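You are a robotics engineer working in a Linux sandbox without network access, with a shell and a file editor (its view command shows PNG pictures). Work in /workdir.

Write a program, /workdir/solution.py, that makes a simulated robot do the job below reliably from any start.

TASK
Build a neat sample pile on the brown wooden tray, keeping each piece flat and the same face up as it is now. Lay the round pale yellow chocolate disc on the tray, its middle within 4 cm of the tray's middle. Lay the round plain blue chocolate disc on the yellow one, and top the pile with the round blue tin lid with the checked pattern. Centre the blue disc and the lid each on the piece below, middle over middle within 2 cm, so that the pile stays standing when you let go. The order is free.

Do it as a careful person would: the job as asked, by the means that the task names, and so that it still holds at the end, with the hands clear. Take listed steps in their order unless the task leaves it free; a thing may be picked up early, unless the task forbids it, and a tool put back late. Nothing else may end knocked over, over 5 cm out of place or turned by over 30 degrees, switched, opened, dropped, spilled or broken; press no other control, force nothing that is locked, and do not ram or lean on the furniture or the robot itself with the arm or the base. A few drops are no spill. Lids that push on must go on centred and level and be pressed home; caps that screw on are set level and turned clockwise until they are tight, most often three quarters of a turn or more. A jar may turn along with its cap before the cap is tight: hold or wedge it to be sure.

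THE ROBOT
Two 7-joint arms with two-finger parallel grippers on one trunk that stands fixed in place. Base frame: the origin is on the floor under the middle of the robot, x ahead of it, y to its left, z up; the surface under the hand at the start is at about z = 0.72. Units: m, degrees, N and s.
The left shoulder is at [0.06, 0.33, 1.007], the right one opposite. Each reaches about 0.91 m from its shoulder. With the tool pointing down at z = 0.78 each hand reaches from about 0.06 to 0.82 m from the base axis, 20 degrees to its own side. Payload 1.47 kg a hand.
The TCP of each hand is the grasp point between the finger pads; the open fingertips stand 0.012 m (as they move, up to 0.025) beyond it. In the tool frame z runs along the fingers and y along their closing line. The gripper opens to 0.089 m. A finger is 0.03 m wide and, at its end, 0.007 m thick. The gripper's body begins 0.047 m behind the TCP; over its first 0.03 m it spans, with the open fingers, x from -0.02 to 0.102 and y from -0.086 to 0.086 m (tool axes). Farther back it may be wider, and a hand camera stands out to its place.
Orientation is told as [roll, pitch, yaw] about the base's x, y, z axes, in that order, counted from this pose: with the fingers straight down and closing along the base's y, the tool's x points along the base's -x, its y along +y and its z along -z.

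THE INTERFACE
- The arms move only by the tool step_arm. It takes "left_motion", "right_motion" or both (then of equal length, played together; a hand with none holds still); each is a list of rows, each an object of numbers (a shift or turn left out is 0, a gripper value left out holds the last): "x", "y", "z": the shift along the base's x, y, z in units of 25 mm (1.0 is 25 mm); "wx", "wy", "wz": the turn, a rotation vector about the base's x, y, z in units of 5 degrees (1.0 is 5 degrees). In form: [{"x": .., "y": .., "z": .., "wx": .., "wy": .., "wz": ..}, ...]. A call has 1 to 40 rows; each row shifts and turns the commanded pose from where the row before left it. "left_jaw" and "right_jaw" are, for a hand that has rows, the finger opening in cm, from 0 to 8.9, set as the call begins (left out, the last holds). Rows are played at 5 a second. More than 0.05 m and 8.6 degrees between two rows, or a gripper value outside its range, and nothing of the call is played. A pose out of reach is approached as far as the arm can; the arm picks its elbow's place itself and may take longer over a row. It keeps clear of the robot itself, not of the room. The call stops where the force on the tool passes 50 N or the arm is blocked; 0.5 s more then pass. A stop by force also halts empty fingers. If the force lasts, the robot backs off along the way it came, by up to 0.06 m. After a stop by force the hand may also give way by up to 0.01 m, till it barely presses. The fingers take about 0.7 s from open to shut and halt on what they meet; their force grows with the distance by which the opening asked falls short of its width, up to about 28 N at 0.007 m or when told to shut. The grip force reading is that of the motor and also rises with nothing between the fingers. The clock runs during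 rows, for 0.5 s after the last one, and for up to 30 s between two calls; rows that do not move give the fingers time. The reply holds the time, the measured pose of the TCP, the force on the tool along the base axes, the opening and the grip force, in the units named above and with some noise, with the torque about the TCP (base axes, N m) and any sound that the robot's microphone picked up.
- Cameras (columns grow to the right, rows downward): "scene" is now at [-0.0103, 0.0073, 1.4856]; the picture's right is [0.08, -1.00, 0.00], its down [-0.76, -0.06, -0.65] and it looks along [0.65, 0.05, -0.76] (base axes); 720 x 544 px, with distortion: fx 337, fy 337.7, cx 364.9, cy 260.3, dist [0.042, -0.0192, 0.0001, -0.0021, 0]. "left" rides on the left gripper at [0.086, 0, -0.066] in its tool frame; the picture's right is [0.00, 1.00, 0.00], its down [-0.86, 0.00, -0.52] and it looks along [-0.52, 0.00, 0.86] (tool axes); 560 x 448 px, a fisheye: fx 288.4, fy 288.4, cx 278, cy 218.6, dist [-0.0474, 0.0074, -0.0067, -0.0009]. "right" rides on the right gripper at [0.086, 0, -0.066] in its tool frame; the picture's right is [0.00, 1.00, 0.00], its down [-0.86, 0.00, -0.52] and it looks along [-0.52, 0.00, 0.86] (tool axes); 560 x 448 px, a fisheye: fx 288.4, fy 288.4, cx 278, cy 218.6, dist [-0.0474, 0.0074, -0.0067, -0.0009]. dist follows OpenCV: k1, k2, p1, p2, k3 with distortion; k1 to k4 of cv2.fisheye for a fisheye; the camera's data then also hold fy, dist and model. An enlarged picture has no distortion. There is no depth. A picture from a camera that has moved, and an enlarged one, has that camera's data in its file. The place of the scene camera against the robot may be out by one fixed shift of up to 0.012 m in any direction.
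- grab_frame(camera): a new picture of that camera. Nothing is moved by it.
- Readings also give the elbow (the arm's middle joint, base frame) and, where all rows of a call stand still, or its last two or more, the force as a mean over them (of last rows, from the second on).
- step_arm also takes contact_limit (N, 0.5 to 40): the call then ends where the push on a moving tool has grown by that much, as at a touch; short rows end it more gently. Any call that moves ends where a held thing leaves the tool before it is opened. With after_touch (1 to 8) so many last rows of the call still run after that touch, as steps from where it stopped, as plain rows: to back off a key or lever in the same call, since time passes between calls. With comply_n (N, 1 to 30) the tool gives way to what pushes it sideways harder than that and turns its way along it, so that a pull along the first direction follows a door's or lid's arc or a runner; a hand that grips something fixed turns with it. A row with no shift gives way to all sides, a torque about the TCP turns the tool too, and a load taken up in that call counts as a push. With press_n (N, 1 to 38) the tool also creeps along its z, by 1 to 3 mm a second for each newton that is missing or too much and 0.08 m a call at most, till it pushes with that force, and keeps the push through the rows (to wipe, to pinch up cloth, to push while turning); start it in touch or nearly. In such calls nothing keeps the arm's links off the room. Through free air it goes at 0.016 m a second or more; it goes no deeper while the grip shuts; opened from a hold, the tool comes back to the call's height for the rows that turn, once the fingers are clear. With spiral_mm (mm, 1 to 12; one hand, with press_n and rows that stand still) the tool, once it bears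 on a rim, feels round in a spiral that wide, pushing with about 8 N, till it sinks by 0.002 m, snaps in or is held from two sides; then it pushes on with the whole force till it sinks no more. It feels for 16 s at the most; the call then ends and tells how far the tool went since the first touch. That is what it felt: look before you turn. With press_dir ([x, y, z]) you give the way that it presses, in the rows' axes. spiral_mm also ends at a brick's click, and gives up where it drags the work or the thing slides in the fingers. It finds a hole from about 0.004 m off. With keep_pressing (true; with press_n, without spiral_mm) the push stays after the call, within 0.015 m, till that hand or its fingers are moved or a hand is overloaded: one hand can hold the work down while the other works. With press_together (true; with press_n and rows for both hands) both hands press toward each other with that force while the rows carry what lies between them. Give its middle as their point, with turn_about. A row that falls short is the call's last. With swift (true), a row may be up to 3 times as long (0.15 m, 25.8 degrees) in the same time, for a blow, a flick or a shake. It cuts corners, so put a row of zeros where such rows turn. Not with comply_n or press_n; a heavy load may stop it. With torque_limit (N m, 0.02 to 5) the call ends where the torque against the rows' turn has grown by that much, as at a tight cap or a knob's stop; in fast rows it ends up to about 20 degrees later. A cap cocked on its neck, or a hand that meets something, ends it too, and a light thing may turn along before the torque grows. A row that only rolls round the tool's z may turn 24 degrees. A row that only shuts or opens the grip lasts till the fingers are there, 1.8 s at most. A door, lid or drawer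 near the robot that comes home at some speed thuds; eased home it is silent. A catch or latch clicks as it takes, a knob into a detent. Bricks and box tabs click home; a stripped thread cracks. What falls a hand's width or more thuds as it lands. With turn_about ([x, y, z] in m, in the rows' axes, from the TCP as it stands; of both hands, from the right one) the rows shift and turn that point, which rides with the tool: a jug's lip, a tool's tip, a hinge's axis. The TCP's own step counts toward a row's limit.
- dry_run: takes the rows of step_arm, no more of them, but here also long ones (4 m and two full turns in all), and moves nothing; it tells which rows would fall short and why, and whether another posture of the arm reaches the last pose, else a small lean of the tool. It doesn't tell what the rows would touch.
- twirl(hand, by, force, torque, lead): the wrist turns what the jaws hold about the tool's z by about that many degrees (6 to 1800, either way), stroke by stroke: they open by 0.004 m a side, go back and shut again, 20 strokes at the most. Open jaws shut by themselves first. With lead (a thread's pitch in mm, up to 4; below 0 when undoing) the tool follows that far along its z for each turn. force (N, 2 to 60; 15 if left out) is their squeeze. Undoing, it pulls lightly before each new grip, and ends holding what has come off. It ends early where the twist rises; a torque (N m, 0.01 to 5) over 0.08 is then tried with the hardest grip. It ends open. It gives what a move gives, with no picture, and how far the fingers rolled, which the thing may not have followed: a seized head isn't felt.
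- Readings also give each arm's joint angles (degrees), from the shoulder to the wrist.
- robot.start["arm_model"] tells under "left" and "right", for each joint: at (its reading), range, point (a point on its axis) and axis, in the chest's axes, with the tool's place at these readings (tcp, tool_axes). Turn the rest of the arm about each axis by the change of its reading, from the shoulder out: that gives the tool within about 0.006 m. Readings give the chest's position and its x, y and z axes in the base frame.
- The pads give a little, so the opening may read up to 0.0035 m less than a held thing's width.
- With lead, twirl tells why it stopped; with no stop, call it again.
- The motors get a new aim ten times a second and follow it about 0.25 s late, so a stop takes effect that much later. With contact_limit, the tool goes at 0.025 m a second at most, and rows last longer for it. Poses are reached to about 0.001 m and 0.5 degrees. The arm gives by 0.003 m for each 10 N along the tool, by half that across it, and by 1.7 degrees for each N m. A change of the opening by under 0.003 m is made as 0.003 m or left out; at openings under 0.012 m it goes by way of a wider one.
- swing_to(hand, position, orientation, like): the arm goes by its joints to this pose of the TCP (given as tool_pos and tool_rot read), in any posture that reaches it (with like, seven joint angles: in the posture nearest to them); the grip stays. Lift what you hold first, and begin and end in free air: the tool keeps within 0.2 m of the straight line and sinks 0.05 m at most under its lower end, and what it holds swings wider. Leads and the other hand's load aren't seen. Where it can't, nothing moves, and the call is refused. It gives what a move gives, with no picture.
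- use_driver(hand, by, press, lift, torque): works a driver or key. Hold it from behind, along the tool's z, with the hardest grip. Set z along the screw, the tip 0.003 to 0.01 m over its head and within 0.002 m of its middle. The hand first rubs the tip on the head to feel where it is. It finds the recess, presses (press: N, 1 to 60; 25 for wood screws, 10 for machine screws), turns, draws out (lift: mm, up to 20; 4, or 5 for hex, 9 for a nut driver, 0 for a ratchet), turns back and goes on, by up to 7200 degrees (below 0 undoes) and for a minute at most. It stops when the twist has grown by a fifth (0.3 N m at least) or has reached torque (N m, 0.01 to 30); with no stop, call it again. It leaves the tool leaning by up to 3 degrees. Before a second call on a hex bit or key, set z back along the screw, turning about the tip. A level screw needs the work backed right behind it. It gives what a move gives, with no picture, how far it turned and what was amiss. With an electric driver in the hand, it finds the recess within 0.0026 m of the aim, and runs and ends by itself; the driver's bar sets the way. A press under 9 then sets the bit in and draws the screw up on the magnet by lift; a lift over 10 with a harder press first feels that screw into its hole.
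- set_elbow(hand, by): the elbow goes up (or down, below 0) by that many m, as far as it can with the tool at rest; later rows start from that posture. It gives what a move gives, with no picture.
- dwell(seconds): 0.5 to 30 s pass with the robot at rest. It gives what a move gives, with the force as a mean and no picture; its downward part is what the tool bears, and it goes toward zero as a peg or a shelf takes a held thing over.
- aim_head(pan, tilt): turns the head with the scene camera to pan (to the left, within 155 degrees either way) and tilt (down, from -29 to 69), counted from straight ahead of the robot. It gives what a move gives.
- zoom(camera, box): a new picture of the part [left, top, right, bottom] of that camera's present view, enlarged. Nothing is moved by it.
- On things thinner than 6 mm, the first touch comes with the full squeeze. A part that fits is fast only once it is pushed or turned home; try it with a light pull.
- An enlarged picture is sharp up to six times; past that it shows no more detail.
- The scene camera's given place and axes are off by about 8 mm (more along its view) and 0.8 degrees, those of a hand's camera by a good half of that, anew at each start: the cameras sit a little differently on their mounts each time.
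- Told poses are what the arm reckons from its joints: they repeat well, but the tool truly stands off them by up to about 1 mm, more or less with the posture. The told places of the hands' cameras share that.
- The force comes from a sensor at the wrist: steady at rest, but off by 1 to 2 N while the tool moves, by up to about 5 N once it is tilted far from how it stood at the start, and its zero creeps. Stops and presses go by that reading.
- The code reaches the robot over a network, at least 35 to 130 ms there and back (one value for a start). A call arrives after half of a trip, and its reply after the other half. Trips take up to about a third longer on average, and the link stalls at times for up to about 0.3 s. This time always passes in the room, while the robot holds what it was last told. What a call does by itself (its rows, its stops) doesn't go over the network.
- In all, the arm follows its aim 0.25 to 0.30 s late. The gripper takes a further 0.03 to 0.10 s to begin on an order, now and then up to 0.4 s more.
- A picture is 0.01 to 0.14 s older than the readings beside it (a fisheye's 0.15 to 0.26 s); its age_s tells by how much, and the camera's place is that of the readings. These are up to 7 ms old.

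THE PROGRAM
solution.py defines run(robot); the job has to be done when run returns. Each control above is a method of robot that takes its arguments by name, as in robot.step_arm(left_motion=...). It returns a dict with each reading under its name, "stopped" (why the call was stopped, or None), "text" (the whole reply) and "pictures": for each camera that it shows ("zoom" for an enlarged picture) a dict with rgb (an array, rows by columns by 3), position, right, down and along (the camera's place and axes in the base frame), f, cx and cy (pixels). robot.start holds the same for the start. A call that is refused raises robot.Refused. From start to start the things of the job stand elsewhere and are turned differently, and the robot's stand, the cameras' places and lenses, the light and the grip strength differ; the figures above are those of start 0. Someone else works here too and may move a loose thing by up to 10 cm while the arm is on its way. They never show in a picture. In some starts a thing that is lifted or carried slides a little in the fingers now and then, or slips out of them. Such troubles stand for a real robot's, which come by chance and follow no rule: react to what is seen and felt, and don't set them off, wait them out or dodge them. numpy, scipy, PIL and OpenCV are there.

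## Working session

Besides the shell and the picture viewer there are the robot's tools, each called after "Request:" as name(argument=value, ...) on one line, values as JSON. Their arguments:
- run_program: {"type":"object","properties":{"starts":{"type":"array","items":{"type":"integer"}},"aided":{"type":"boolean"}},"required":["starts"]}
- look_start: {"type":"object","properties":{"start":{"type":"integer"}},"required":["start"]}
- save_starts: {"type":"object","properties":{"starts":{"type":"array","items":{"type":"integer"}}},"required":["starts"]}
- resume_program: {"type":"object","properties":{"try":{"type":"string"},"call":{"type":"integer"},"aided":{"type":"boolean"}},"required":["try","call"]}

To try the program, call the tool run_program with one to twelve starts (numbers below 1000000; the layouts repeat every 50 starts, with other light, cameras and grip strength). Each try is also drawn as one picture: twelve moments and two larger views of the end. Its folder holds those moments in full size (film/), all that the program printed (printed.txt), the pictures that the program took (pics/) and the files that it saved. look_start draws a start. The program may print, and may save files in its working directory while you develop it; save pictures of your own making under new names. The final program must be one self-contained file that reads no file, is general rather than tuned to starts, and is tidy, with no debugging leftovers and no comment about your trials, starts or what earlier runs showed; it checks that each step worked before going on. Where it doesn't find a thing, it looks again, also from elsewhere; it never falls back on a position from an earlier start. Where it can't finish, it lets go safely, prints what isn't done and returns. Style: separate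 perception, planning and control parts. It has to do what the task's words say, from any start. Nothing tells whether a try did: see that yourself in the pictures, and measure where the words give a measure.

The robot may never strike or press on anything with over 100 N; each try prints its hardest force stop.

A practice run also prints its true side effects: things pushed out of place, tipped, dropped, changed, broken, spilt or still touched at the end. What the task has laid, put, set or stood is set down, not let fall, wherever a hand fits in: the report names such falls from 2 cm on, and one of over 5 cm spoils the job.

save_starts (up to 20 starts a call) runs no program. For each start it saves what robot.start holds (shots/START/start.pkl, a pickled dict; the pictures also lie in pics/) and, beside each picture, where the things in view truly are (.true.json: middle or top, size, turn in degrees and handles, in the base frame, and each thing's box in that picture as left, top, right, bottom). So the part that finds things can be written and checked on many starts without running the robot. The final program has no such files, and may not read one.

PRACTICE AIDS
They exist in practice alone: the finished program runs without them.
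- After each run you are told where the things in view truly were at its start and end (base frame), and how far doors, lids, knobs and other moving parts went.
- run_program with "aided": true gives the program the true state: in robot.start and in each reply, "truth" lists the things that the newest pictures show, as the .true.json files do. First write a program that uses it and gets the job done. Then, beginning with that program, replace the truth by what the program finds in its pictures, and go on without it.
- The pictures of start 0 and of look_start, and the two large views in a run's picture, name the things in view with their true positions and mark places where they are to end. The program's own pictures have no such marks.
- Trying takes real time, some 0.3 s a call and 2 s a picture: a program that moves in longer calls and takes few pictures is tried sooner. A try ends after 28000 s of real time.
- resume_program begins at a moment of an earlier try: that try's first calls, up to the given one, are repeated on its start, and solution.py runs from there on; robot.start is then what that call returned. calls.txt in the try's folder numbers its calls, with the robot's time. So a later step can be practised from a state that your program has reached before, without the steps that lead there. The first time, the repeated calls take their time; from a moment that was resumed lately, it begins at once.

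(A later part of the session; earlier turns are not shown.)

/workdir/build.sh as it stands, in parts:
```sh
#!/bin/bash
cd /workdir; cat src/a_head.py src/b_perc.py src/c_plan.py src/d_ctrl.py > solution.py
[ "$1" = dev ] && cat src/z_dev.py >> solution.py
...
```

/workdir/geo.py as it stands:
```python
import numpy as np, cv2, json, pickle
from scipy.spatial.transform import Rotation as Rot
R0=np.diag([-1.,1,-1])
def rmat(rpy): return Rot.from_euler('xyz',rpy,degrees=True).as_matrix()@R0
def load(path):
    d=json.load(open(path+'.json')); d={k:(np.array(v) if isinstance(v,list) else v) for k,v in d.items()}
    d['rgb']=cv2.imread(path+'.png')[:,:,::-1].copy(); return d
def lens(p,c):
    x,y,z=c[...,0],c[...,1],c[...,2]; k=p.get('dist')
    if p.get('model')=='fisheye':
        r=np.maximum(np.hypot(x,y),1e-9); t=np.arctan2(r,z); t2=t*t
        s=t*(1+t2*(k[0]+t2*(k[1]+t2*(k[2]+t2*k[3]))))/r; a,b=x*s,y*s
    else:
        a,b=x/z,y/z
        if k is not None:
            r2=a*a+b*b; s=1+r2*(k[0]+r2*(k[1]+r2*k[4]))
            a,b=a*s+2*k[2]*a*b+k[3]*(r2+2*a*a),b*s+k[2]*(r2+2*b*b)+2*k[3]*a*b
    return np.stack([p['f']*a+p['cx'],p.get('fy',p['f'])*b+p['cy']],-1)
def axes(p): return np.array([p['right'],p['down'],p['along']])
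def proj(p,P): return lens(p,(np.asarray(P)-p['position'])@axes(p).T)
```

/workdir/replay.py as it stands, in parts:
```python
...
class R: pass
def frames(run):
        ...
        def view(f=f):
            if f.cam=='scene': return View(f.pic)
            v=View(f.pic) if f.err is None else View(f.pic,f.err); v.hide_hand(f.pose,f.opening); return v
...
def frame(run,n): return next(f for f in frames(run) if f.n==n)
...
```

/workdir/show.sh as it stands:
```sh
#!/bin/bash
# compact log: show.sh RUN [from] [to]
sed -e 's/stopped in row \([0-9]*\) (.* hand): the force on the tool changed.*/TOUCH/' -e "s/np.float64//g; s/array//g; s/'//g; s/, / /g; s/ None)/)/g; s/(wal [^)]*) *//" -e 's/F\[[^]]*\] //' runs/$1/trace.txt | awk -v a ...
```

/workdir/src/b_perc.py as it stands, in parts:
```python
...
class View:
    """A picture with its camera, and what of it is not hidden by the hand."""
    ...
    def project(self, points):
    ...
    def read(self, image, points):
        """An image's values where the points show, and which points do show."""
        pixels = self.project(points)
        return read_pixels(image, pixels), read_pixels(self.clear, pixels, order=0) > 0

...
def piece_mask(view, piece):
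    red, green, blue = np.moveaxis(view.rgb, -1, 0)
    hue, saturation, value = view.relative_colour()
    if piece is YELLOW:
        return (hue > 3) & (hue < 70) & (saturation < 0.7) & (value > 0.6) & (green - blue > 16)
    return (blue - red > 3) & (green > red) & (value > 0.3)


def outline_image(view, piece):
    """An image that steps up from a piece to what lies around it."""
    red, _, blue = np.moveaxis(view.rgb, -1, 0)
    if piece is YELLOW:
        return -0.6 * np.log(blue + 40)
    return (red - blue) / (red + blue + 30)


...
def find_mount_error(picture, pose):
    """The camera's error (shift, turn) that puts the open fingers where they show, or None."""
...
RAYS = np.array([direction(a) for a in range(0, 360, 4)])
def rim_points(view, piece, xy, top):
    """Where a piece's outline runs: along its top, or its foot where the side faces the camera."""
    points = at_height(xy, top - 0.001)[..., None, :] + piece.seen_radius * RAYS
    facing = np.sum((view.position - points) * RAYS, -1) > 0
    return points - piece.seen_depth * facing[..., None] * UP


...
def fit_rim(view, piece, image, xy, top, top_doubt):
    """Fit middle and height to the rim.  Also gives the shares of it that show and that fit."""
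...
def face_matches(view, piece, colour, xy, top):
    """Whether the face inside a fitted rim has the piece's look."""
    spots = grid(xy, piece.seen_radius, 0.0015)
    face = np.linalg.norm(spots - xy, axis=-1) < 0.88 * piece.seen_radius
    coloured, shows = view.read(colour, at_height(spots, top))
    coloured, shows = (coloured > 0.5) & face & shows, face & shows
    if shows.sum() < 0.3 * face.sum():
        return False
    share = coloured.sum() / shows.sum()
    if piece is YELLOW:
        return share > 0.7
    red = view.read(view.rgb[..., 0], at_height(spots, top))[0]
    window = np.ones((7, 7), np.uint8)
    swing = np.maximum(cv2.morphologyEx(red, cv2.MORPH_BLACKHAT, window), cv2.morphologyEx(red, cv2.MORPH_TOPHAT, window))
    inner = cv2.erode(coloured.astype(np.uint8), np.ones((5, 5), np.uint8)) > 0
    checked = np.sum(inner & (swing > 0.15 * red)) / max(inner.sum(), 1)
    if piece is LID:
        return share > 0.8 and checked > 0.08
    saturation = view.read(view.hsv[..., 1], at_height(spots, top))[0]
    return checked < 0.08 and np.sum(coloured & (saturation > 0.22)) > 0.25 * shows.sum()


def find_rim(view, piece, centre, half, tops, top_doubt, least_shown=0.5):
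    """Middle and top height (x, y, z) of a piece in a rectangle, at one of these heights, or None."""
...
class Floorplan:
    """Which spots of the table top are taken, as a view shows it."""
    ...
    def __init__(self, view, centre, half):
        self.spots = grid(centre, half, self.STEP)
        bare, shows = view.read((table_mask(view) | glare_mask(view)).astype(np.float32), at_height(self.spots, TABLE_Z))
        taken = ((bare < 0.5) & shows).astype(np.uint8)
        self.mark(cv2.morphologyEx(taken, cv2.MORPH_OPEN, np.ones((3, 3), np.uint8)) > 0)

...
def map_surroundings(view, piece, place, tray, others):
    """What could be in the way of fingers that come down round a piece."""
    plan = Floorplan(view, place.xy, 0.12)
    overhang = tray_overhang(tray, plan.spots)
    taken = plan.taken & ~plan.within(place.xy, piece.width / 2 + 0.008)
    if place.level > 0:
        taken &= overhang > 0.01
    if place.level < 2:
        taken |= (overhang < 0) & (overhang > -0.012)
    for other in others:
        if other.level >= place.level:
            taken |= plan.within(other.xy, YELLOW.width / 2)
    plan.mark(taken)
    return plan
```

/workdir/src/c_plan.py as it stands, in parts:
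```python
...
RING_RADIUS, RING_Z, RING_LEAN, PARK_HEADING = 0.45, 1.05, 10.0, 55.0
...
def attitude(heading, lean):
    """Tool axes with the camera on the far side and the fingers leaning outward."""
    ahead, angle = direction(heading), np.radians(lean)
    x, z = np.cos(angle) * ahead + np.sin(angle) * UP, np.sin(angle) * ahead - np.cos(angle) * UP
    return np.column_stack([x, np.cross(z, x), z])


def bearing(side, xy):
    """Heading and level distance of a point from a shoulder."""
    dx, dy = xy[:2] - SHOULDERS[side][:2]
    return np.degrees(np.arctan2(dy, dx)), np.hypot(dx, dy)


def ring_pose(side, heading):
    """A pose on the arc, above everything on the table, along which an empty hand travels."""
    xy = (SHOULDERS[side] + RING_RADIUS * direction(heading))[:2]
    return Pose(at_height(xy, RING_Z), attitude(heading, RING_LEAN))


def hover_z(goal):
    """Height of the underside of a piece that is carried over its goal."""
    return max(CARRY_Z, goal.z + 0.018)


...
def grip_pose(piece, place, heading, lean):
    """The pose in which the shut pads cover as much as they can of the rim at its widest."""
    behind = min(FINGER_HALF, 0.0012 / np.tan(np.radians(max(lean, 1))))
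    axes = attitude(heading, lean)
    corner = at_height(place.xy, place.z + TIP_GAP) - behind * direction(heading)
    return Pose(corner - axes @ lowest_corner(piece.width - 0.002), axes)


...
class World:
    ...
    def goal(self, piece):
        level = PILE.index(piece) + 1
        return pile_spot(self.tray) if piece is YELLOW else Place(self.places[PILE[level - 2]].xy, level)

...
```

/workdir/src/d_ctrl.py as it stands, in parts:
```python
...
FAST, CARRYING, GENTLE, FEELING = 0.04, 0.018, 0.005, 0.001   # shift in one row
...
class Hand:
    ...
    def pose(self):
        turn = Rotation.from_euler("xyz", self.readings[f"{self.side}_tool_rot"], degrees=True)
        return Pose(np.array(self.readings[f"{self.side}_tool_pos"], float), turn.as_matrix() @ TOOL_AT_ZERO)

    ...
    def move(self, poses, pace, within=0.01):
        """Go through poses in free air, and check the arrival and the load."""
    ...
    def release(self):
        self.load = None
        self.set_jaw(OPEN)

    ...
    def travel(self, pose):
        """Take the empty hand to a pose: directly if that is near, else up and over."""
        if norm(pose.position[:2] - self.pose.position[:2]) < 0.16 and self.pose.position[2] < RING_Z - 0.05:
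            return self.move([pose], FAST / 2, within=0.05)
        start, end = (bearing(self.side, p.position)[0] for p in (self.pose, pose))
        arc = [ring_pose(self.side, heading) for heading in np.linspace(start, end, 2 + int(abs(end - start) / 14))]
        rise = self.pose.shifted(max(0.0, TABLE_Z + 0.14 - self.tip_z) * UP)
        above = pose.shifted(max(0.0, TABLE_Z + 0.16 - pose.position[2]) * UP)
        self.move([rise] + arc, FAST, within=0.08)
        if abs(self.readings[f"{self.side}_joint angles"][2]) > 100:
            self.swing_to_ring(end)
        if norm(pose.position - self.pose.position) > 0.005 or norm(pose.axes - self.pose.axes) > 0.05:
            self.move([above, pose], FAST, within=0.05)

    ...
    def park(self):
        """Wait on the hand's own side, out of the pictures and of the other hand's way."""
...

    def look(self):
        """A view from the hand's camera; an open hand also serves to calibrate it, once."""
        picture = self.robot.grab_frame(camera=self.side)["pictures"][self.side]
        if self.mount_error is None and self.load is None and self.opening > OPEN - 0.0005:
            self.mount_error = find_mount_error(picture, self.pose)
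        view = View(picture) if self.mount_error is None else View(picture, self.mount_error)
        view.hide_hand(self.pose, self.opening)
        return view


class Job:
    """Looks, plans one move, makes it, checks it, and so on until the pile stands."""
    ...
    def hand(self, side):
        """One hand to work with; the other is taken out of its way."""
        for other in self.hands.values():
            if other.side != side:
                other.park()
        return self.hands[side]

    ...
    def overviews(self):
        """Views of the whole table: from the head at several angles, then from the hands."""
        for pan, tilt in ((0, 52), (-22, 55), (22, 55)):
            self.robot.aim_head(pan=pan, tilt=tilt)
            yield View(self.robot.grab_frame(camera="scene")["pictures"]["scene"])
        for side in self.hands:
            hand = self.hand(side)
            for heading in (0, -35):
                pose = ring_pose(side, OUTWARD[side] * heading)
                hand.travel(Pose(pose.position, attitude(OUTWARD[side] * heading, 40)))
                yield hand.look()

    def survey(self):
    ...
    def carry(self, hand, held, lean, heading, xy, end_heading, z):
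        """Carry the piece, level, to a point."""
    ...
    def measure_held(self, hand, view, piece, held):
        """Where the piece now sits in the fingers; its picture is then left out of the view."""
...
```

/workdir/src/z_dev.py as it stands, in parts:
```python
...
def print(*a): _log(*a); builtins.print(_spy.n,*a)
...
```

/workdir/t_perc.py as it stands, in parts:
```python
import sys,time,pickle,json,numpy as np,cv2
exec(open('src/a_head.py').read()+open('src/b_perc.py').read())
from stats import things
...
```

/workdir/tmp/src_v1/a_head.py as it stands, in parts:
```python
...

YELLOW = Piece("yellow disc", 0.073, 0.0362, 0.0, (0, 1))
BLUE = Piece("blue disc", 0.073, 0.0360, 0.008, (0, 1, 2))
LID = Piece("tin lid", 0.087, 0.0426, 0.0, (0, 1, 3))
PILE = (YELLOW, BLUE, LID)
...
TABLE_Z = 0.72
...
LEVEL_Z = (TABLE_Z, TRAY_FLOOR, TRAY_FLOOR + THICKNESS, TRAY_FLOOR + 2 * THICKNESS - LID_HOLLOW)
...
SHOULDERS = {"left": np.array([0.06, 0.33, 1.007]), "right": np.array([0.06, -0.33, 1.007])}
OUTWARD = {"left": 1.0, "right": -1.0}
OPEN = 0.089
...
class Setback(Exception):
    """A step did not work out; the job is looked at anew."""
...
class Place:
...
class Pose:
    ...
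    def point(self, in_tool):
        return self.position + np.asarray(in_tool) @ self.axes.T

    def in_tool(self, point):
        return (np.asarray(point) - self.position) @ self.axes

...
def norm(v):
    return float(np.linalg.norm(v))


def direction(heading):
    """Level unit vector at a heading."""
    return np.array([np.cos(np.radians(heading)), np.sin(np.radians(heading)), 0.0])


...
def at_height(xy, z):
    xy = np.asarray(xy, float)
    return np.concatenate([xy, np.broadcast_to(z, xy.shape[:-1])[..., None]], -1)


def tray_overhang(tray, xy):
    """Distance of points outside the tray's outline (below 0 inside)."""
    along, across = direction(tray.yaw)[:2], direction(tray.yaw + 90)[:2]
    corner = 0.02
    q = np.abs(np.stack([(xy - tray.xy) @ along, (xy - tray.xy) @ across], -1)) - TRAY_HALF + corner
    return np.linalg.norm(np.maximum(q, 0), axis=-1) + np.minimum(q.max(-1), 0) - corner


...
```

```bash
cd /workdir && ./show.sh 006_start7 20 56 150 | sed 's/ j\[[^]]*\]//' ; ./show.sh 006_start9 44 48 150| sed 's/ j\[[^]]*\]//'
python3 - <<'E'
from replay import *
ims=[]
for run,n in(('006_start7',19),('006_start7',23),('006_start7',25),('006_start1',19),('006_start1',25),('006_start9',23)):
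    f=frame(run,n); im=f.pic['rgb'][190:380,160:400].astype(np.float32); im=cv2.GaussianBlur(im,(0,0),0.7)
    gr=np.clip((im[...,1]+5)/(im[...,0]+5)-0.6,0,0.5)*510
    ims.append(np.vstack([im,np.dstack([gr]*3)]))
cv2.imwrite('tmp/m.png',np.hstack(ims)[:,:,::-1])
E
```

```text
20 t46.9 l [take grip set_jaw] [0.4175 -0.2109 0.7436] [0.2 15.0 173.6] op 0.0711 23.7 
21 t49.7 l [take] [0.4171 -0.2109 0.7752] [0.2 15.0 173.6] op 0.0711 23.4 
22 t56.7 l [line_up carry] [0.7032 0.0955 0.7754] [-0.3 14.9 160.0] op 0.0707 21.7 
23 PIC left (cho [0.698 0.096 0.75] 3) (cho [0.633 0.462 0.725] 0) (tin [0.471 0.127 0.725] 0)
    find_rim yellow disc [0.703  0.0948 0.7612]
    find_tray [0.778 0.068] 1.0 d0.008
24 t59.7 l [deliver carry] [0.7778 0.0685 0.7766] [0.2 15.1 159.5] op 0.0707 22.0 
25 PIC left (cho [0.773 0.069 0.751] 2) (cho [0.633 0.462 0.725] 0) (tin [0.471 0.127 0.725] 0)
    find_rim yellow disc [0.7775 0.0693 0.7607]
    find_tray [0.776 0.068] 1.0 d0.003
26 t61.8 l [deliver lower] [0.7787 0.068 0.7669] [0.2 15.1 159.5] op 0.0707 21.3 
27 t64.4 l [deliver lower feel_down] [0.7787 0.0679 0.7593] [0.3 15.1 159.5] op 0.0707 21.3 TOUCH
28 t65.6 l [deliver lower check_load] [0.7787 0.0678 0.7593] [0.3 15.1 159.5] op 0.0707 20.8 
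29 t67.8 l [deliver] [0.7786 0.0682 0.778] [0.2 15.1 159.5] op 0.0707 21.4 
30 t70.4 l [line_up carry] [0.6986 0.097 0.7778] [0.2 15.2 160.0] op 0.0707 20.9 
31 PIC left (cho [0.694 0.097 0.753] 0) (cho [0.633 0.462 0.725] 0) (tin [0.471 0.127 0.725] 0)
    find_rim yellow disc [0.6975 0.0978 0.7603]
    find_tray [0.778 0.068] 0.0 d0.008
32 t73.3 l [deliver carry] [0.7788 0.0672 0.7799] [-0.3 15.0 159.8] op 0.0707 21.5 
33 PIC left (cho [0.774 0.068 0.755] 1) (cho [0.633 0.462 0.725] 0) (tin [0.471 0.127 0.725] 0)
    find_rim yellow disc [0.7776 0.0677 0.7629]
    find_tray [0.776 0.068] 1.0 d0.003
34 t75.5 l [deliver lower] [0.7795 0.0672 0.7676] [-0.3 15.0 159.8] op 0.0707 21.0 
35 t78.4 l [deliver lower feel_down] [0.7798 0.0671 0.7595] [-0.2 15.0 159.9] op 0.0707 21.7 TOUCH
36 t79.6 l [deliver lower check_load] [0.7798 0.0671 0.7595] [-0.2 15.0 159.9] op 0.0707 21.1 
37 t81.5 l [leave release set_jaw] [0.7798 0.067 0.7595] [-0.2 15.0 159.9] op 0.0884 0.0 
38 t83.9 l [leave] [0.7796 0.0673 0.7709] [-0.2 15.0 159.9] op 0.0884 0.1 
39 t85.7 l [leave] [0.7797 0.0672 0.7914] [-0.2 15.0 159.9] op 0.0884 0.1 
40 t88.1 l [look_at travel] [0.719 0.0889 0.8426] [-0.2 14.8 160.0] op 0.0884 0.2 
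41 PIC left (cho [0.775 0.068 0.734] 0) (cho [0.633 0.462 0.725] 0) (tin [0.471 0.127 0.725] 0)
    find_rim yellow disc [0.7751 0.069  0.739 ]
42 t90.2 l [inspect_tray travel] [0.7304 0.0861 0.8995] [0.0 29.7 160.0] op 0.0884 0.0 
43 PIC left (cho [0.775 0.068 0.734] 0) (cho [0.633 0.462 0.725] 0) (tin [0.471 0.127 0.725] 0)
    find_tray [0.778 0.07 ] 1.0 d0.002
    find_rim yellow disc [0.7758 0.0696 0.7402]
    plan_move blue disc left lean 15 turn 0 -> [0.7758 0.0696] L2
44 t95.5 l [look_at travel] [0.5011 0.4227 1.0496] [0.3 10.3 -168.3] op 0.0884 0.0 
45 t98.3 l [look_at travel] [0.5876 0.44 0.8337] [-0.1 15.1 -167.9] op 0.0884 0.1 
46 PIC left (cho [0.775 0.068 0.734] 0) (cho [0.633 0.462 0.725] 0) (tin [0.471 0.127 0.725] 0)
    find_rim blue disc [0.633  0.4629 0.7298]
    plan_move blue disc left lean 15 turn 0 -> [0.7758 0.0696] L2
47 t100.4 l [look_at travel] [0.5714 0.4485 0.7988] [-0.2 15.0 -167.4] op 0.0884 0.1 
48 PIC left (cho [0.775 0.068 0.734] 0) (cho [0.633 0.462 0.725] 0) (tin [0.471 0.127 0.725] 0)
    find_rim blue disc [0.6331 0.4633 0.7299]
49 t104.0 l [take straddle] [0.6379 0.4642 0.7529] [-0.2 15.0 -167.0] op 0.0884 0.1 
50 t105.6 l [take straddle set_jaw] [0.6379 0.4643 0.753] [0.3 14.9 -166.8] op 0.0823 0.0 
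51 t109.4 l [take straddle feel_down] [0.6384 0.4642 0.7389] [-0.1 15.0 -166.9] op 0.0823 0.1 TOUCH
52 t111.4 l [take straddle] [0.6377 0.4647 0.7425] [-0.2 15.0 -167.0] op 0.0823 0.1 
53 PIC left (cho [0.775 0.068 0.734] 0) (cho [0.684 0.504 0.725] 0) (tin [0.471 0.127 0.725] 0)
54 t113.2 l [take release set_jaw] [0.6377 0.4647 0.7425] [-0.2 15.0 -167.0] op 0.0884 0.1 
55 t115.0 l [take] [0.6377 0.4647 0.7738] [-0.2 15.0 -166.9] op 0.0884 0.1 
    plan_move blue disc left lean 15 turn -20 -> [0.7758 0.0696] L2
56 t117.4 l [look_at travel] [0.572 0.449 0.8332] [-0.1 15.0 -166.9] op 0.0884 0.1 
44 t95.5 l [take straddle feel_down] [0.6163 0.321 0.7381] [0.1 15.0 179.0] op 0.0828 0.5 TOUCH
45 t97.5 l [take straddle] [0.6165 0.3202 0.7424] [0.1 15.0 179.0] op 0.0828 0.0 
46 PIC left (cho [0.719 -0.025 0.734] 0) (cho [0.611 0.321 0.725] 0) (tin [0.393 0.022 0.725] 0)
47 t99.2 l [take release set_jaw] [0.6165 0.3202 0.7423] [0.1 15.0 179.0] op 0.0888 0.0 
48 t101.0 l [take] [0.6164 0.3204 0.7729] [0.1 15.0 179.1] op 0.0888 0.1 
    plan_move blue disc left lean 15 turn -20 -> [ 0.7191 -0.0247] L2[ WARN:0@1.342] global loadsave.cpp:1063 imwrite_ Unsupported depth image for selected encoder is fallbacked to CV_8U.
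```

View /workdir/tmp/m.png

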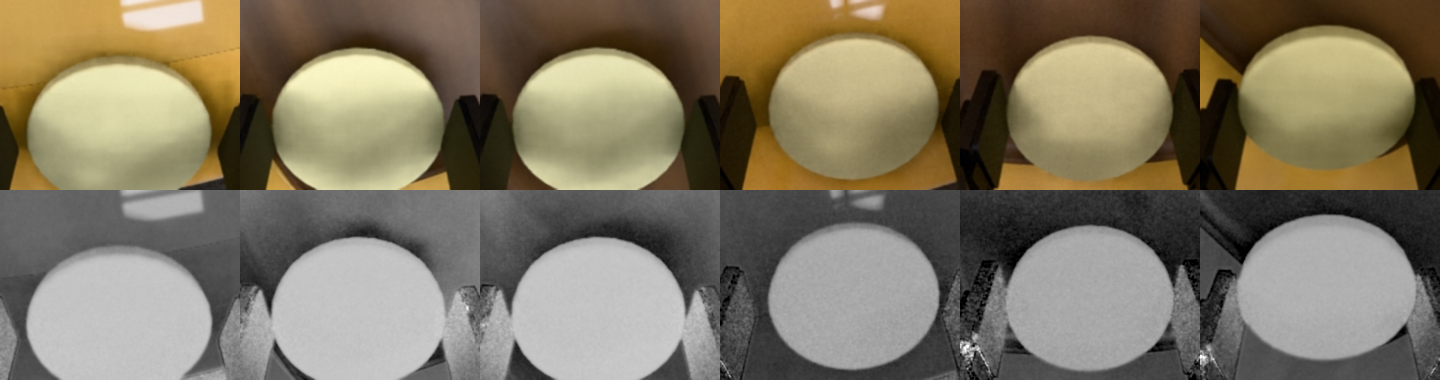

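```bash
cd /workdir && cat > bench.py <<'E'
import sys,replay
from replay import *
from multiprocessing import Pool
def cases(run):
    out=[]
    for f in frames(run):
        if f.cam=='scene': continue
        cho=[t for t in f.truth if t['name'].startswith('cho')]; tin=[t for t in f.truth if t['name'].startswith('tin')]
        if len(cho)!=2 or not tin: continue
        P={YELLOW:cho[0],BLUE:cho[1],LID:tin[0]}; C={p:np.array(t['centre']) for p,t in P.items()}
        v=None; tcp=f.pose.position
        heldp=[p for p in PILE if norm(C[p][:2]-tcp[:2])<0.02 and abs(f.opening-p.width+0.0015)<0.0018 and abs(C[p][2]-tcp[2]+0.019)<0.012 and C[p][2]>0.746]
        for p in PILE:
            c=C[p]; top=c+[0,0,0.005]
            if any(o is not p and C[o][2]>c[2] and norm(C[o][:2]-c[:2])<0.05 for o in PILE): continue
            if norm(c-tcp)>0.26: continue
            v=f.view()
            def held_rim(p):
                ax=f.pose.axes; hd,ln=np.degrees([np.arctan2(ax[1,0],ax[0,0]),np.arcsin(ax[2,0])])
                held=grip_pose(p,Place(np.zeros(2)),hd,ln).in_tool([0,0,TABLE_Z])
                job=Job.__new__(Job); h=R(); h.pose=f.pose
                return f.pose.point(job.measure_held(h,v,p,held)),f.pose.point(held)
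            if p in heldp:
                r,nom=held_rim(p); kind='held'; r=None if np.allclose(r,nom) else r+[0,0,0.01]
                if r is not None: r=r+(f.pose.axes[:,1]*(f.pose.in_tool(c)[1]))
            else:
                if heldp: held_rim(heldp[0])
                shown=v.read(v.clear,top+0.037*RAYS)[1].mean()
                lvl=int(np.argmin([abs(z+0.005-c[2]) for z in LEVEL_Z]))
                if norm(c[:2]-tcp[:2])<0.015 and tcp[2]-c[2]<0.03: kind='straddle'; r=find_rim(v,p,c[:2]+0.002,0.04,[LEVEL_Z[lvl]+0.01],0.001,0.3)
                elif shown<0.55: continue
                else: kind='below' if heldp else 'look'; r=find_rim(v,p,c[:2]+0.02,0.16,[LEVEL_Z[l]+0.01 for l in p.levels],0.004,0.4 if heldp else 0.5)
            out.append((run,f.n,p.name,kind,None if r is None else (r-top)*1000,P[p].get('tilt',0),norm(top-v.position)))
    return out
if __name__=='__main__':
    runs=[os.path.basename(d) for a in sys.argv[1:] for d in sorted(glob.glob('/workdir/runs/'+a))]
    res=sum(Pool(2).map(cases,runs),[]); G={}
    for run,n,name,kind,e,tilt,d in res:
        if e is None or norm(e[:2])>3 or abs(e[2])>4.5: print(run,n,name,kind,None if e is None else e.round(1),'tilt',tilt,'d%.2f'%d)
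        if e is not None and norm(e)<15: G.setdefault((name,kind),[]).append(e)
    for k,v in sorted(G.items()): v=np.array(v); print(k,len(v),'med',np.median(v,0).round(1),'p90',np.percentile(abs(v),90,axis=0).round(1))
E
time python3 bench.py '005*' '006*'
```

```text
005_start1 23 yellow disc held None tilt 1 d0.11
005_start17 46 blue disc look [-0.9 -3.1 -1.4] tilt 0 d0.12
005_start6 40 blue disc look [ -2.8 -23.5  -0.5] tilt 0 d0.18
006_start1 25 yellow disc held [2.9 0.9 0.7] tilt 0 d0.12
006_start3 35 blue disc look [-4.2  1.2  1.2] tilt 0 d0.31
006_start3 37 blue disc look [-3.8  0.9 -0.4] tilt 0 d0.35
006_start3 40 tin lid look None tilt 0 d0.25
006_start7 23 yellow disc held [ 4.6 -1.7  5.9] tilt 3 d0.12
006_start7 25 yellow disc held [ 4.2 -1.6  5.1] tilt 2 d0.12
006_start7 31 yellow disc held [ 3.2 -1.2  2.7] tilt 0 d0.12
006_start7 33 yellow disc held [ 3.8 -1.4  3.5] tilt 1 d0.12
006_start9 23 yellow disc held [4.2 2.  2.1] tilt 0 d0.11
006_start9 25 yellow disc held [4.2 1.9 2.4] tilt 0 d0.11
006_start9 46 blue disc straddle None tilt 0 d0.13
006_start9 69 blue disc look [ 1.3 -3.1  2.6] tilt 0 d0.31
006_start9 71 tin lid look [11.2  5.4  8.2] tilt 0 d0.34
('blue disc', 'below') 10 med [-0.8 -0.7 -0.5] p90 [1.1 1.1 1.3]
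('blue disc', 'held') 22 med [ 0.3 -0.  -1. ] p90 [2.1 0.6 2.6]
('blue disc', 'look') 68 med [-0.  -0.5  0. ] p90 [1.2 1.7 2.8]
('blue disc', 'straddle') 14 med [ 0.1 -0.5 -0.4] p90 [1.1 1.2 1. ]
('tin lid', 'below') 3 med [ 2.  -0.7  0.4] p90 [2.7 0.8 0.8]
('tin lid', 'held') 20 med [-0.2 -0.  -1. ] p90 [1.6 0.5 2.5]
('tin lid', 'look') 62 med [-0.2  0.  -0.1] p90 [1.8 1.4 2.3]
('tin lid', 'straddle') 12 med [-0.5 -0.4 -0.3] p90 [0.9 1.3 1. ]
('yellow disc', 'below') 10 med [0.2 0.  0.1] p90 [0.8 1.1 1.6]
('yellow disc', 'held') 23 med [ 1.5 -0.2  0.6] p90 [4.2 1.6 3.3]
('yellow disc', 'look') 51 med [0.1 0.1 0.4] p90 [0.9 1.5 1.8]
('yellow disc', 'straddle') 16 med [ 0.5 -0.7  0. ] p90 [1.4 1.2 0.5]
real	0m39.048s
user	0m59.441s
sys	0m1.381s
```

```bash
cd /workdir && python3 - <<'E'
from replay import *
f=frame('006_start9',46); v=f.view()
img=outline_image(v,BLUE); col=piece_mask(v,BLUE).astype(np.float32)
st=fit_rim(v,BLUE,img,np.array([0.611,0.321]),0.73,0.001); print(st, face_matches(v,BLUE,col,st[0][:2],st[0][2]))
im=f.pic['rgb'].copy()
for p in v.project(rim_points(v,BLUE,st[0][:2],st[0][2])): cv2.circle(im,tuple(np.round(p).astype(int)),1,(255,0,0),-1)
a=[im[150:420,120:440],np.dstack([np.clip(img*255+128,0,255)*v.clear]*3)[150:420,120:440],np.dstack([col*255]*3)[150:420,120:440]]
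f=frame('006_start3',40); v=f.view()
cv2.imwrite('tmp/m.png',np.hstack(a+[cv2.resize(f.pic['rgb']*(0.5+0.5*v.clear[...,None]),(337,270))])[:,:,::-1].astype(np.uint8))
E
```

```text
(array([0.6101, 0.3203, 0.7291]), np.float64(0.9777777777777777), np.float64(0.9090909090909091)) False
```

View /workdir/tmp/m.png

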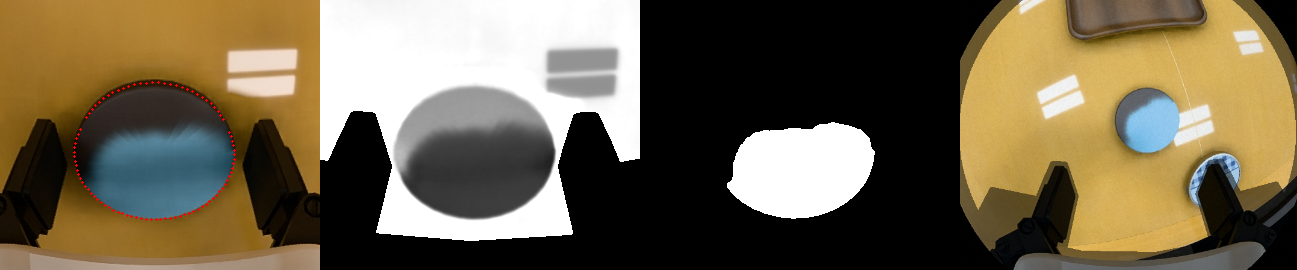

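```bash
cd /workdir && python3 - <<'E'
def sub(f,a,b):
    s=open(f).read(); assert s.count(a)==1,(f,a,s.count(a))
    open(f,'w').write(s.replace(a,b))
A,B,C,D='src/a_head.py','src/b_perc.py','src/c_plan.py','src/d_ctrl.py'
sub(B,"    red = view.read(view.rgb[..., 0], at_height(spots, top))[0]\n","    red, blue = (view.read(view.rgb[..., channel], at_height(spots, top))[0] for channel in (0, 2))\n")
sub(B,"(swing > 0.15 * red)","(swing > 0.11 * blue)")
sub(B,'''    red, _, blue = np.moveaxis(view.rgb, -1, 0)
    if piece is YELLOW:
        return -0.6 * np.log(blue + 40)
''','''    red, green, blue = np.moveaxis(view.rgb, -1, 0)
    if piece is YELLOW:
        return 1.5 * (red - green) / (red + 15)
''')
sub(A,'0.073, 0.0362, 0.0, (0, 1)','0.073, 0.0362, 0.008, (0, 1)')
E
python3 bench.py '005*' '006*' | grep -v "^005\|^006.*\(blue\|lid\).*\[" ; python3 t_perc.py 2>&1 | tail -12
```

```text
006_start3 40 tin lid look None tilt 0 d0.25
006_start5 37 yellow disc look [ 1.  -0.5  5.9] tilt 0 d0.26
006_start9 35 yellow disc look [-0.1  0.3  4.8] tilt 0 d0.26
006_start9 69 yellow disc look [ 0.1 -0.2  4.5] tilt 0 d0.26
('blue disc', 'below') 10 med [-0.8 -0.7 -0.5] p90 [1.1 1.1 1.3]
('blue disc', 'held') 22 med [ 0.3 -0.  -1. ] p90 [2.1 0.6 2.6]
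('blue disc', 'look') 68 med [-0.  -0.5  0. ] p90 [1.2 1.7 2.8]
('blue disc', 'straddle') 15 med [ 0.  -0.5 -0.4] p90 [1.1 1.1 1. ]
('tin lid', 'below') 3 med [ 2.  -0.7  0.4] p90 [2.7 0.8 0.8]
('tin lid', 'held') 20 med [-0.2 -0.  -1. ] p90 [1.6 0.5 2.5]
('tin lid', 'look') 62 med [-0.2  0.  -0.1] p90 [1.8 1.4 2.3]
('tin lid', 'straddle') 12 med [-0.5 -0.4 -0.3] p90 [0.9 1.3 1. ]
('yellow disc', 'below') 10 med [-0.   0.1  0.9] p90 [0.8 1.1 2.9]
('yellow disc', 'held') 24 med [ 0.5 -0.1  0. ] p90 [1.2 0.4 1.6]
('yellow disc', 'look') 51 med [0.1 0.1 1.3] p90 [0.9 1.5 4.5]
('yellow disc', 'straddle') 16 med [ 0.1 -0.4 -0.4] p90 [0.7 1.3 0.7]
18 | y   4 b   6 l   8 T     13/0/2 | y   1 b   3 l   1 T          - | y   1 b   8 l   1 T   345/33/8 2.0s
19 | y   3 b   7 l   6 T     13/1/2 | y   4 b   0 l   2 T    11/-1/6 | y   1 b   6 l   0 T      4/2/2 2.0s
20 | y  18 b  16 l  12 T     16/0/2 | y   2 b   3 l   1 T          - | y   2 b   3 l   1 T          - 2.2s
21 | y  27 b  30 l  23 T     27/0/2 | y   9 b   2 l   1 T          - | nocal 1.5s
22 | y  13 b  15 l   9 T     10/0/2 | y   - b   1 l   0 T      5/1/7 | y   1 b   9 l   1 T     11/0/8 2.1s
23 | y  11 b   - l  11 T      4/0/4 | y   7 b   5 l   4 T          - | nocal 1.4s
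24 | y   - b   3 l   7 T    23/-1/2 | y   2 b   1 l   1 T      8/0/5 | y   0 b   2 l   1 T      7/1/2 2.0s
25 | y  11 b  16 l   9 T     11/0/2 | y   4 b  10 l   2 T          - | nocal 1.8s
26 | y  13 b  21 l  14 T     16/1/4 | y   - b   3 l   0 T      6/0/8 | nocal 1.5s
27 | y   - b  21 l  10 T     16/0/2 | y   1 b   1 l   2 T     5/-1/4 | y   0 b   0 l   3 T      4/1/2 2.3s
28 | y  11 b   5 l   9 T      7/0/4 | y   - b   0 l   - T      4/0/8 | y   - b   7 l   - T     3/-1/2 2.1s
29 | y   - b  17 l  11 T     13/0/2 | y   - b   2 l   - T          - | y   1 b   1 l   1 T          - 2.2s
```

```bash
cd /workdir && python3 - <<'E'
def sub(f,a,b):
    s=open(f).read(); assert s.count(a)==1,(f,a,s.count(a))
    open(f,'w').write(s.replace(a,b))
A,B,C,D='src/a_head.py','src/b_perc.py','src/c_plan.py','src/d_ctrl.py'
sub(A,'0.073, 0.0362, 0.008, (0, 1)','0.073, 0.0365, 0.008, (0, 1)')
sub(B,'''        taken = ((bare < 0.5) & shows).astype(np.uint8)
''','''        self.past_edge = np.maximum.accumulate((bare > 0.5) & shows, axis=0)   # from the robot's side
        taken = ((bare < 0.5) & shows).astype(np.uint8)
''')
sub(B,'''    plan = Floorplan(view, place.xy, 0.12)
    overhang = tray_overhang(tray, plan.spots)
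    taken = plan.taken & ~plan''','''    plan = Floorplan(view, place.xy, 0.2)
    overhang = tray_overhang(tray, plan.spots)
    taken = plan.taken & plan.past_edge & ~plan''')
sub(C,'''def hover_z(goal):''','''def lookout_pose(side, inward):
    """A high pose with the camera looking straight down on the table."""
    heading = -OUTWARD[side] * inward
    return Pose(at_height((SHOULDERS[side] + 0.56 * direction(heading))[:2], RING_Z), attitude(heading, 35))


def hover_z(goal):''')
sub(D,'''            for heading in (0, -35):
                pose = ring_pose(side, OUTWARD[side] * heading)
                hand.travel(Pose(pose.position, attitude(OUTWARD[side] * heading, 40)))
                yield hand.look()
''','''            for inward in (0, 30):
                hand.travel(lookout_pose(side, inward))
                yield hand.look()
''')
sub(D,'''        """One hand to work with; the other is taken out of its way."""
        for other in self.hands.values():
            if other.side != side:
                other.park()
''','''        """One hand to work with, its camera calibrated; the other is taken out of its way."""
        for other in self.hands.values():
            if other.side != side:
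                other.park()
        self.hands[side].calibrate()
''')
sub(D,'''    def look(self):
        """A view from the hand's camera; an open hand also serves to calibrate it, once."""
        picture = self.robot.grab_frame(camera=self.side)["pictures"][self.side]
        if self.mount_error is None and self.load is None and self.opening > OPEN - 0.0005:
            self.mount_error = find_mount_error(picture, self.pose)
        view = View(picture) if self.mount_error is None else View(picture, self.mount_error)
''','''    def picture(self):
        return self.robot.grab_frame(camera=self.side)["pictures"][self.side]

    def calibrate(self):
        """Once: show the open fingers to the hand's camera against the bright table."""
        for inward in (20, 33, 7, -10):
            if self.mount_error is None:
                self.travel(lookout_pose(self.side, inward))
                self.mount_error = find_mount_error(self.picture(), self.pose)
        if self.mount_error is None:
            self.mount_error = np.zeros(6)

    def look(self):
        view = View(self.picture(), self.mount_error)
''')
sub(D,'''        if norm(pose.position[:2] - self.pose.position[:2]) < 0.16 and self.pose.position[2] < RING_Z - 0.05:
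            return self.move([pose], FAST / 2, within=0.05)
''','''        if norm(pose.position[:2] - self.pose.position[:2]) < 0.16 and self.pose.position[2] < RING_Z - 0.05:
            return self.move([pose], FAST / 2, within=0.05)
''')
E
grep -n "OPEN - 0.001" src/d_ctrl.py
cat > src/y_drop.py <<'E'


# ---- practice only: forced drops ----
_line_up=Job.line_up
def _drop(self,hand,piece,lean,heading,held,goal):
    todo=DROPS.get(piece.name[0])
    if not todo: return _line_up(self,hand,piece,lean,heading,held,goal)
    kind,d=todo.pop(0); towards=bearing(hand.side,goal.xy)[0]
    if kind=='rim':
        pts=goal.xy-np.arange(0,0.25,0.001)[:,None]*direction(towards)[:2]
        xy=pts[np.argmin(np.abs(tray_overhang(self.world.tray,pts)-d))]
    else: xy=goal.xy-d*direction(towards)[:2]
    self.carry(hand,held,lean,heading,xy,bearing(hand.side,xy)[0],hover_z(goal)-0.006)
    hand.release(); raise Setback(f'FORCED DROP {piece.name} {kind} {d}')
Job.line_up=_drop
E
cat > build.sh <<'E'
#!/bin/bash
cd /workdir; cat src/a_head.py src/b_perc.py src/c_plan.py src/d_ctrl.py > solution.py
[ -n "$2" ] && { cat src/y_drop.py; echo "DROPS=$2"; } >> solution.py
[ "$1" = dev ] && cat src/z_dev.py >> solution.py
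python3 -c "import ast;ast.parse(open('solution.py').read())" && wc -l solution.py
E
./build.sh dev "{'y':[('rim',0.015)],'b':[('rim',-0.02)],'t':[('rim',0.025)]}"
```

```text
400:        if hand.load is not None or hand.opening < OPEN - 0.001:
1286 solution.py
```

Request:
run_program(starts=[4], aided=true)

```text
start 4: the program ran to its end; ended at 906 s after 455 calls; force stops 0; side effects: none; picture: runs/007_start4/film.png
truly, at the start (base frame, m): chocolate disc middle [0.481, -0.004, 0.725], turned 20.0 degrees; walnut tray top [0.818, 0.144, 0.729], turned -12.0 degrees; chocolate disc middle [0.491, 0.304, 0.725], turned -98.0 degrees; tin lid middle [0.507, 0.111, 0.725], turned 95.0 degrees; coin dish middle [0.644, -0.233, 0.728], turned 90.0 degrees; wooden pen holder middle [0.81, -0.19, 0.77], turned 69.0 degrees; flask cap middle [0.763, -0.374, 0.919], turned 95.0 degrees; tea flask middle [0.763, -0.374, 0.822], turned 95.0 degrees
truly, at the end (base frame, m): chocolate disc middle [0.801, 0.143, 0.734], turned 28.0 degrees; walnut tray top [0.801, 0.145, 0.729], turned -9.0 degrees; tin lid middle [0.805, 0.143, 0.748], turned 87.0 degrees; pot lid middle [0.692, -0.525, 0.938], turned 67.0 degrees; white serving dish middle [0.581, -0.841, 0.731], turned 99.0 degrees
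truly, parts that move: milk chocolate stock box lid turns from 0 (shut) to 150 (open) degrees: -0 at the start, -0 to -0 on the way, -0 at the end; matcha chocolate stock box lid turns from 0 (shut) to 150 (open) degrees: -0 at the start, -0 to -0 on the way, -0 at the end; nut chocolate stock box lid turns from 0 (shut) to 150 (open) degrees: -0 at the start, -0 to -0 on the way, -0 at the end
30 setback: FORCED DROP yellow disc rim 0.015
368 setback: FORCED DROP blue disc rim -0.02
413 setback: FORCED DROP tin lid rim 0.025
455 the pile stands on the tray
```

```bash
cd /workdir && python3 ev.py '007*' | cut -c1-2200; ./show.sh 007_start4 31 66 150 | sed 's/ j\[[^]]*\]//' | grep -v "travel\]"
```

```text
== 007_start4
   12 yellow l lean 20 turn 0 L1 | 17 ERR yellow [-3.2  6.7 -1.9] [look_at travel] | 30 setback: FORCED DROP yellow disc rim 0.015 | 34 tilt cho[0.711 0.166 0.735]=17 | 34 scene cho[0.711 0.166 0.735] wal[0.818 0.144 0.729] cho[0.491 0.304 0.725] tin[0.507 0.111 0.725] | 37 tilt cho[0.711 0.166 0.735]=17 | 37 ERR yellow [  0.2  -0.8 -10.6] [inspect_tray travel] | 39 tilt cho[0.711 0.166 0.735]=17 | 39 yellow l lean 20 turn -80 L1 | 41 tilt cho[0.711 0.166 0.735]=17 | 46 tilt cho[0.709 0.166 0.735]=17 | 48 yellow l lean 20 turn 80 L1 | 50 tilt cho[0.709 0.166 0.735]=17 | 50 ERR yellow [ 2.  -0.4 -5.7] [look_at travel] | 50 yellow l lean 20 turn 0 L1 | 52 tilt cho[0.709 0.166 0.735]=17 | 52 ERR yellow [ 2.2 -0.1 -5.4] [look_at travel] | 57 tilt cho[0.708 0.166 0.735]=16 | 59 yellow l lean 20 turn 80 L1 | 61 tilt cho[0.708 0.166 0.735]=16 | 61 ERR yellow [ 1.3  0.  -5.6] [look_at travel] | 61 yellow l lean 20 turn 0 L1 | 63 tilt cho[0.708 0.166 0.735]=16 | 63 ERR yellow [ 1.7  0.1 -5.2] [look_at travel] | 68 tilt cho[0.708 0.166 0.734]=16 | 70 yellow l lean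 20 turn 80 L1 | 72 tilt cho[0.708 0.166 0.734]=16 | 74 tilt cho[0.708 0.166 0.734]=16 | 79 tilt cho[0.705 0.167 0.734]=15 | 81 tilt cho[0.705 0.167 0.734]=15 | 83 tilt cho[0.705 0.167 0.734]=15 | 86 yellow l lean 20 turn 20 L1 | 88 tilt cho[0.707 0.167 0.735]=16 | 88 yellow l lean 20 turn -20 L1 | 90 tilt cho[0.707 0.167 0.735]=16 | 90 ERR yellow [ 2.2  0.2 -5.7] [look_at travel] | 95 yellow l lean 20 turn 20 L1 | 97 tilt cho[0.707 0.168 0.735]=16 | 97 ERR yellow [ 1.4 -0.5 -5.5] [look_at travel] | 99 tilt cho[0.707 0.168 0.735]=16 | 99 ERR yellow [ 1.3 -0.5 -5.2] [look_at travel] | 104 tilt cho[0.706 0.168 0.734]=16 | 106 yellow l lean 20 turn -80 L1 | 108 tilt cho[0.706 0.168 0.734]=16 | 108 ERR yellow [ 1.9 -0.5 -4.9] [look_at travel] | 108 yellow l lean 20 turn 50 L1 | 110 tilt cho[0.706 0.168 0.734]=16 | 115 yellow l lean 20 turn -60 L1 | 117 tilt cho[0.706 0.168 0.734]=16 | 117 ERR yellow [ 1.1 -0.1 -4.6] [look_at travel] | 117 yellow l lean 20 turn -40 L1 | 119 tilt cho[0.706 0.168 0.734]=16 | 119 ERR yellow [ 1.3  0.1 -4.6] [look_at travel] | 124 yellow l lean 20 turn -60 L1 | 126 tilt cho[0.705 0.168 0.
('blue', 'held') 2 median [-1.2  1.7 -3.5] p90 [1.7 1.8 4.1]
('blue', 'lying') 12 median [ 0.3  0.7 -0. ] p90 [1.2 0.9 2.4]
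('tin', 'held') 3 median [-1.   0.6 -2. ] p90 [2.3 1.7 4.9]
('tin', 'lying') 10 median [-0.2 -0.2 -0.8] p90 [3.  1.  5.1]
('yellow', 'held') 5 median [10.  -3.5  2.8] p90 [11.4  4.   3.4]
('yellow', 'lying') 75 median [ 1.5 -0.1 -3.8] p90 [2.2 0.8 5.6]
31 t69.7 l [recover let_go] [0.7255 0.165 0.8184] [0.2 19.9 165.7] op 0.0883 0.0 
34 PIC scene (cho [0.711 0.166 0.735] 17) (cho [0.491 0.304 0.725] 0) (tin [0.507 0.111 0.725] 0)
    find_tray [0.824 0.146] 77.0 d0.003
    find_rim yellow disc [0.7353 0.1727 0.7302]
    find_rim blue disc [0.4953 0.3143 0.7298]
    find_rim tin lid [0.5078 0.1139 0.7301]
37 PIC left (cho [0.711 0.166 0.735] 17) (cho [0.491 0.304 0.725] 0) (tin [0.507 0.111 0.725] 0)
    find_tray [0.818 0.142] 78.0 d0.003
    find_rim yellow disc [0.7112 0.1652 0.7294]
    plan_move yellow disc left lean 20 turn 0 -> [0.818 0.142] L1
39 PIC left (cho [0.711 0.166 0.735] 17) (cho [0.491 0.304 0.725] 0) (tin [0.507 0.111 0.725] 0)
    find_rim yellow disc [0.7131 0.1657 0.736 ]
    plan_move yellow disc left lean 20 turn -80 -> [0.818 0.142] L1
41 PIC left (cho [0.711 0.166 0.735] 17) (cho [0.491 0.304 0.725] 0) (tin [0.507 0.111 0.725] 0)
    find_rim yellow disc [0.7131 0.1663 0.736 ]
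42 t98.0 l [take straddle] [0.7124 0.1628 0.7629] [0.0 20.1 86.1] op 0.0883 0.1 
43 t99.7 l [take straddle set_jaw] [0.7124 0.1628 0.763] [0.0 20.1 86.1] op 0.0824 0.0 
44 t104.0 l [take straddle feel_down] [0.713 0.1625 0.7478] [-0.1 20.1 86.0] op 0.0824 0.0 TOUCH
45 t106.1 l [take straddle] [0.712 0.1617 0.7518] [0.0 20.1 85.6] op 0.0824 0.1 
46 PIC left (cho [0.709 0.166 0.735] 17) (cho [0.491 0.304 0.725] 0) (tin [0.507 0.111 0.725] 0)
47 t108.0 l [take release set_jaw] [0.712 0.1617 0.7518] [0.0 20.1 85.6] op 0.0883 0.1 
48 t109.9 l [take] [0.7118 0.1619 0.7818] [0.0 20.1 85.6] op 0.0883 0.0 
    plan_move yellow disc left lean 20 turn 80 -> [0.818 0.142] L1
50 PIC left (cho [0.709 0.166 0.735] 17) (cho [0.491 0.304 0.725] 0) (tin [0.507 0.111 0.725] 0)
    find_rim yellow disc [0.711  0.1656 0.7343]
    plan_move yellow disc left lean 20 turn 0 -> [0.818 0.142] L1
52 PIC left (cho [0.709 0.166 0.735] 17) (cho [0.491 0.304 0.725] 0) (tin [0.507 0.111 0.725] 0)
    find_rim yellow disc [0.7112 0.1659 0.7346]
53 t120.2 l [take straddle] [0.7159 0.1645 0.7627] [0.3 19.9 166.2] op 0.0883 0.0 
54 t121.8 l [take straddle set_jaw] [0.7159 0.1645 0.7627] [0.3 19.9 166.2] op 0.0824 0.1 
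55 t126.4 l [take straddle feel_down] [0.7161 0.1645 0.7464] [0.0 20.0 165.7] op 0.0824 0.1 TOUCH
56 t128.4 l [take straddle] [0.7157 0.1653 0.7506] [0.1 20.0 165.7] op 0.0824 0.1 
57 PIC left (cho [0.708 0.166 0.735] 16) (cho [0.491 0.304 0.725] 0) (tin [0.507 0.111 0.725] 0)
58 t130.4 l [take release set_jaw] [0.7154 0.1652 0.7506] [0.1 20.0 165.7] op 0.0883 0.1 
59 t132.3 l [take] [0.716 0.1651 0.781] [0.1 20.0 165.7] op 0.0883 0.0 
    plan_move yellow disc left lean 20 turn 80 -> [0.818 0.142] L1
61 PIC left (cho [0.708 0.166 0.735] 16) (cho [0.491 0.304 0.725] 0) (tin [0.507 0.111 0.725] 0)
    find_rim yellow disc [0.7093 0.166  0.7344]
    plan_move yellow disc left lean 20 turn 0 -> [0.818 0.142] L1
63 PIC left (cho [0.708 0.166 0.735] 16) (cho [0.491 0.304 0.725] 0) (tin [0.507 0.111 0.725] 0)
    find_rim yellow disc [0.7097 0.1661 0.7348]
64 t140.7 l [take straddle] [0.7145 0.165 0.7629] [0.2 19.9 166.1] op 0.0883 0.1 
65 t142.2 l [take straddle set_jaw] [0.7145 0.1649 0.7629] [0.2 19.9 166.1] op 0.0824 0.1 
66 t146.8 l [take straddle feel_down] [0.7147 0.1655 0.7454] [0.0 20.0 165.9] op 0.0824 0.1 TOUCH
```

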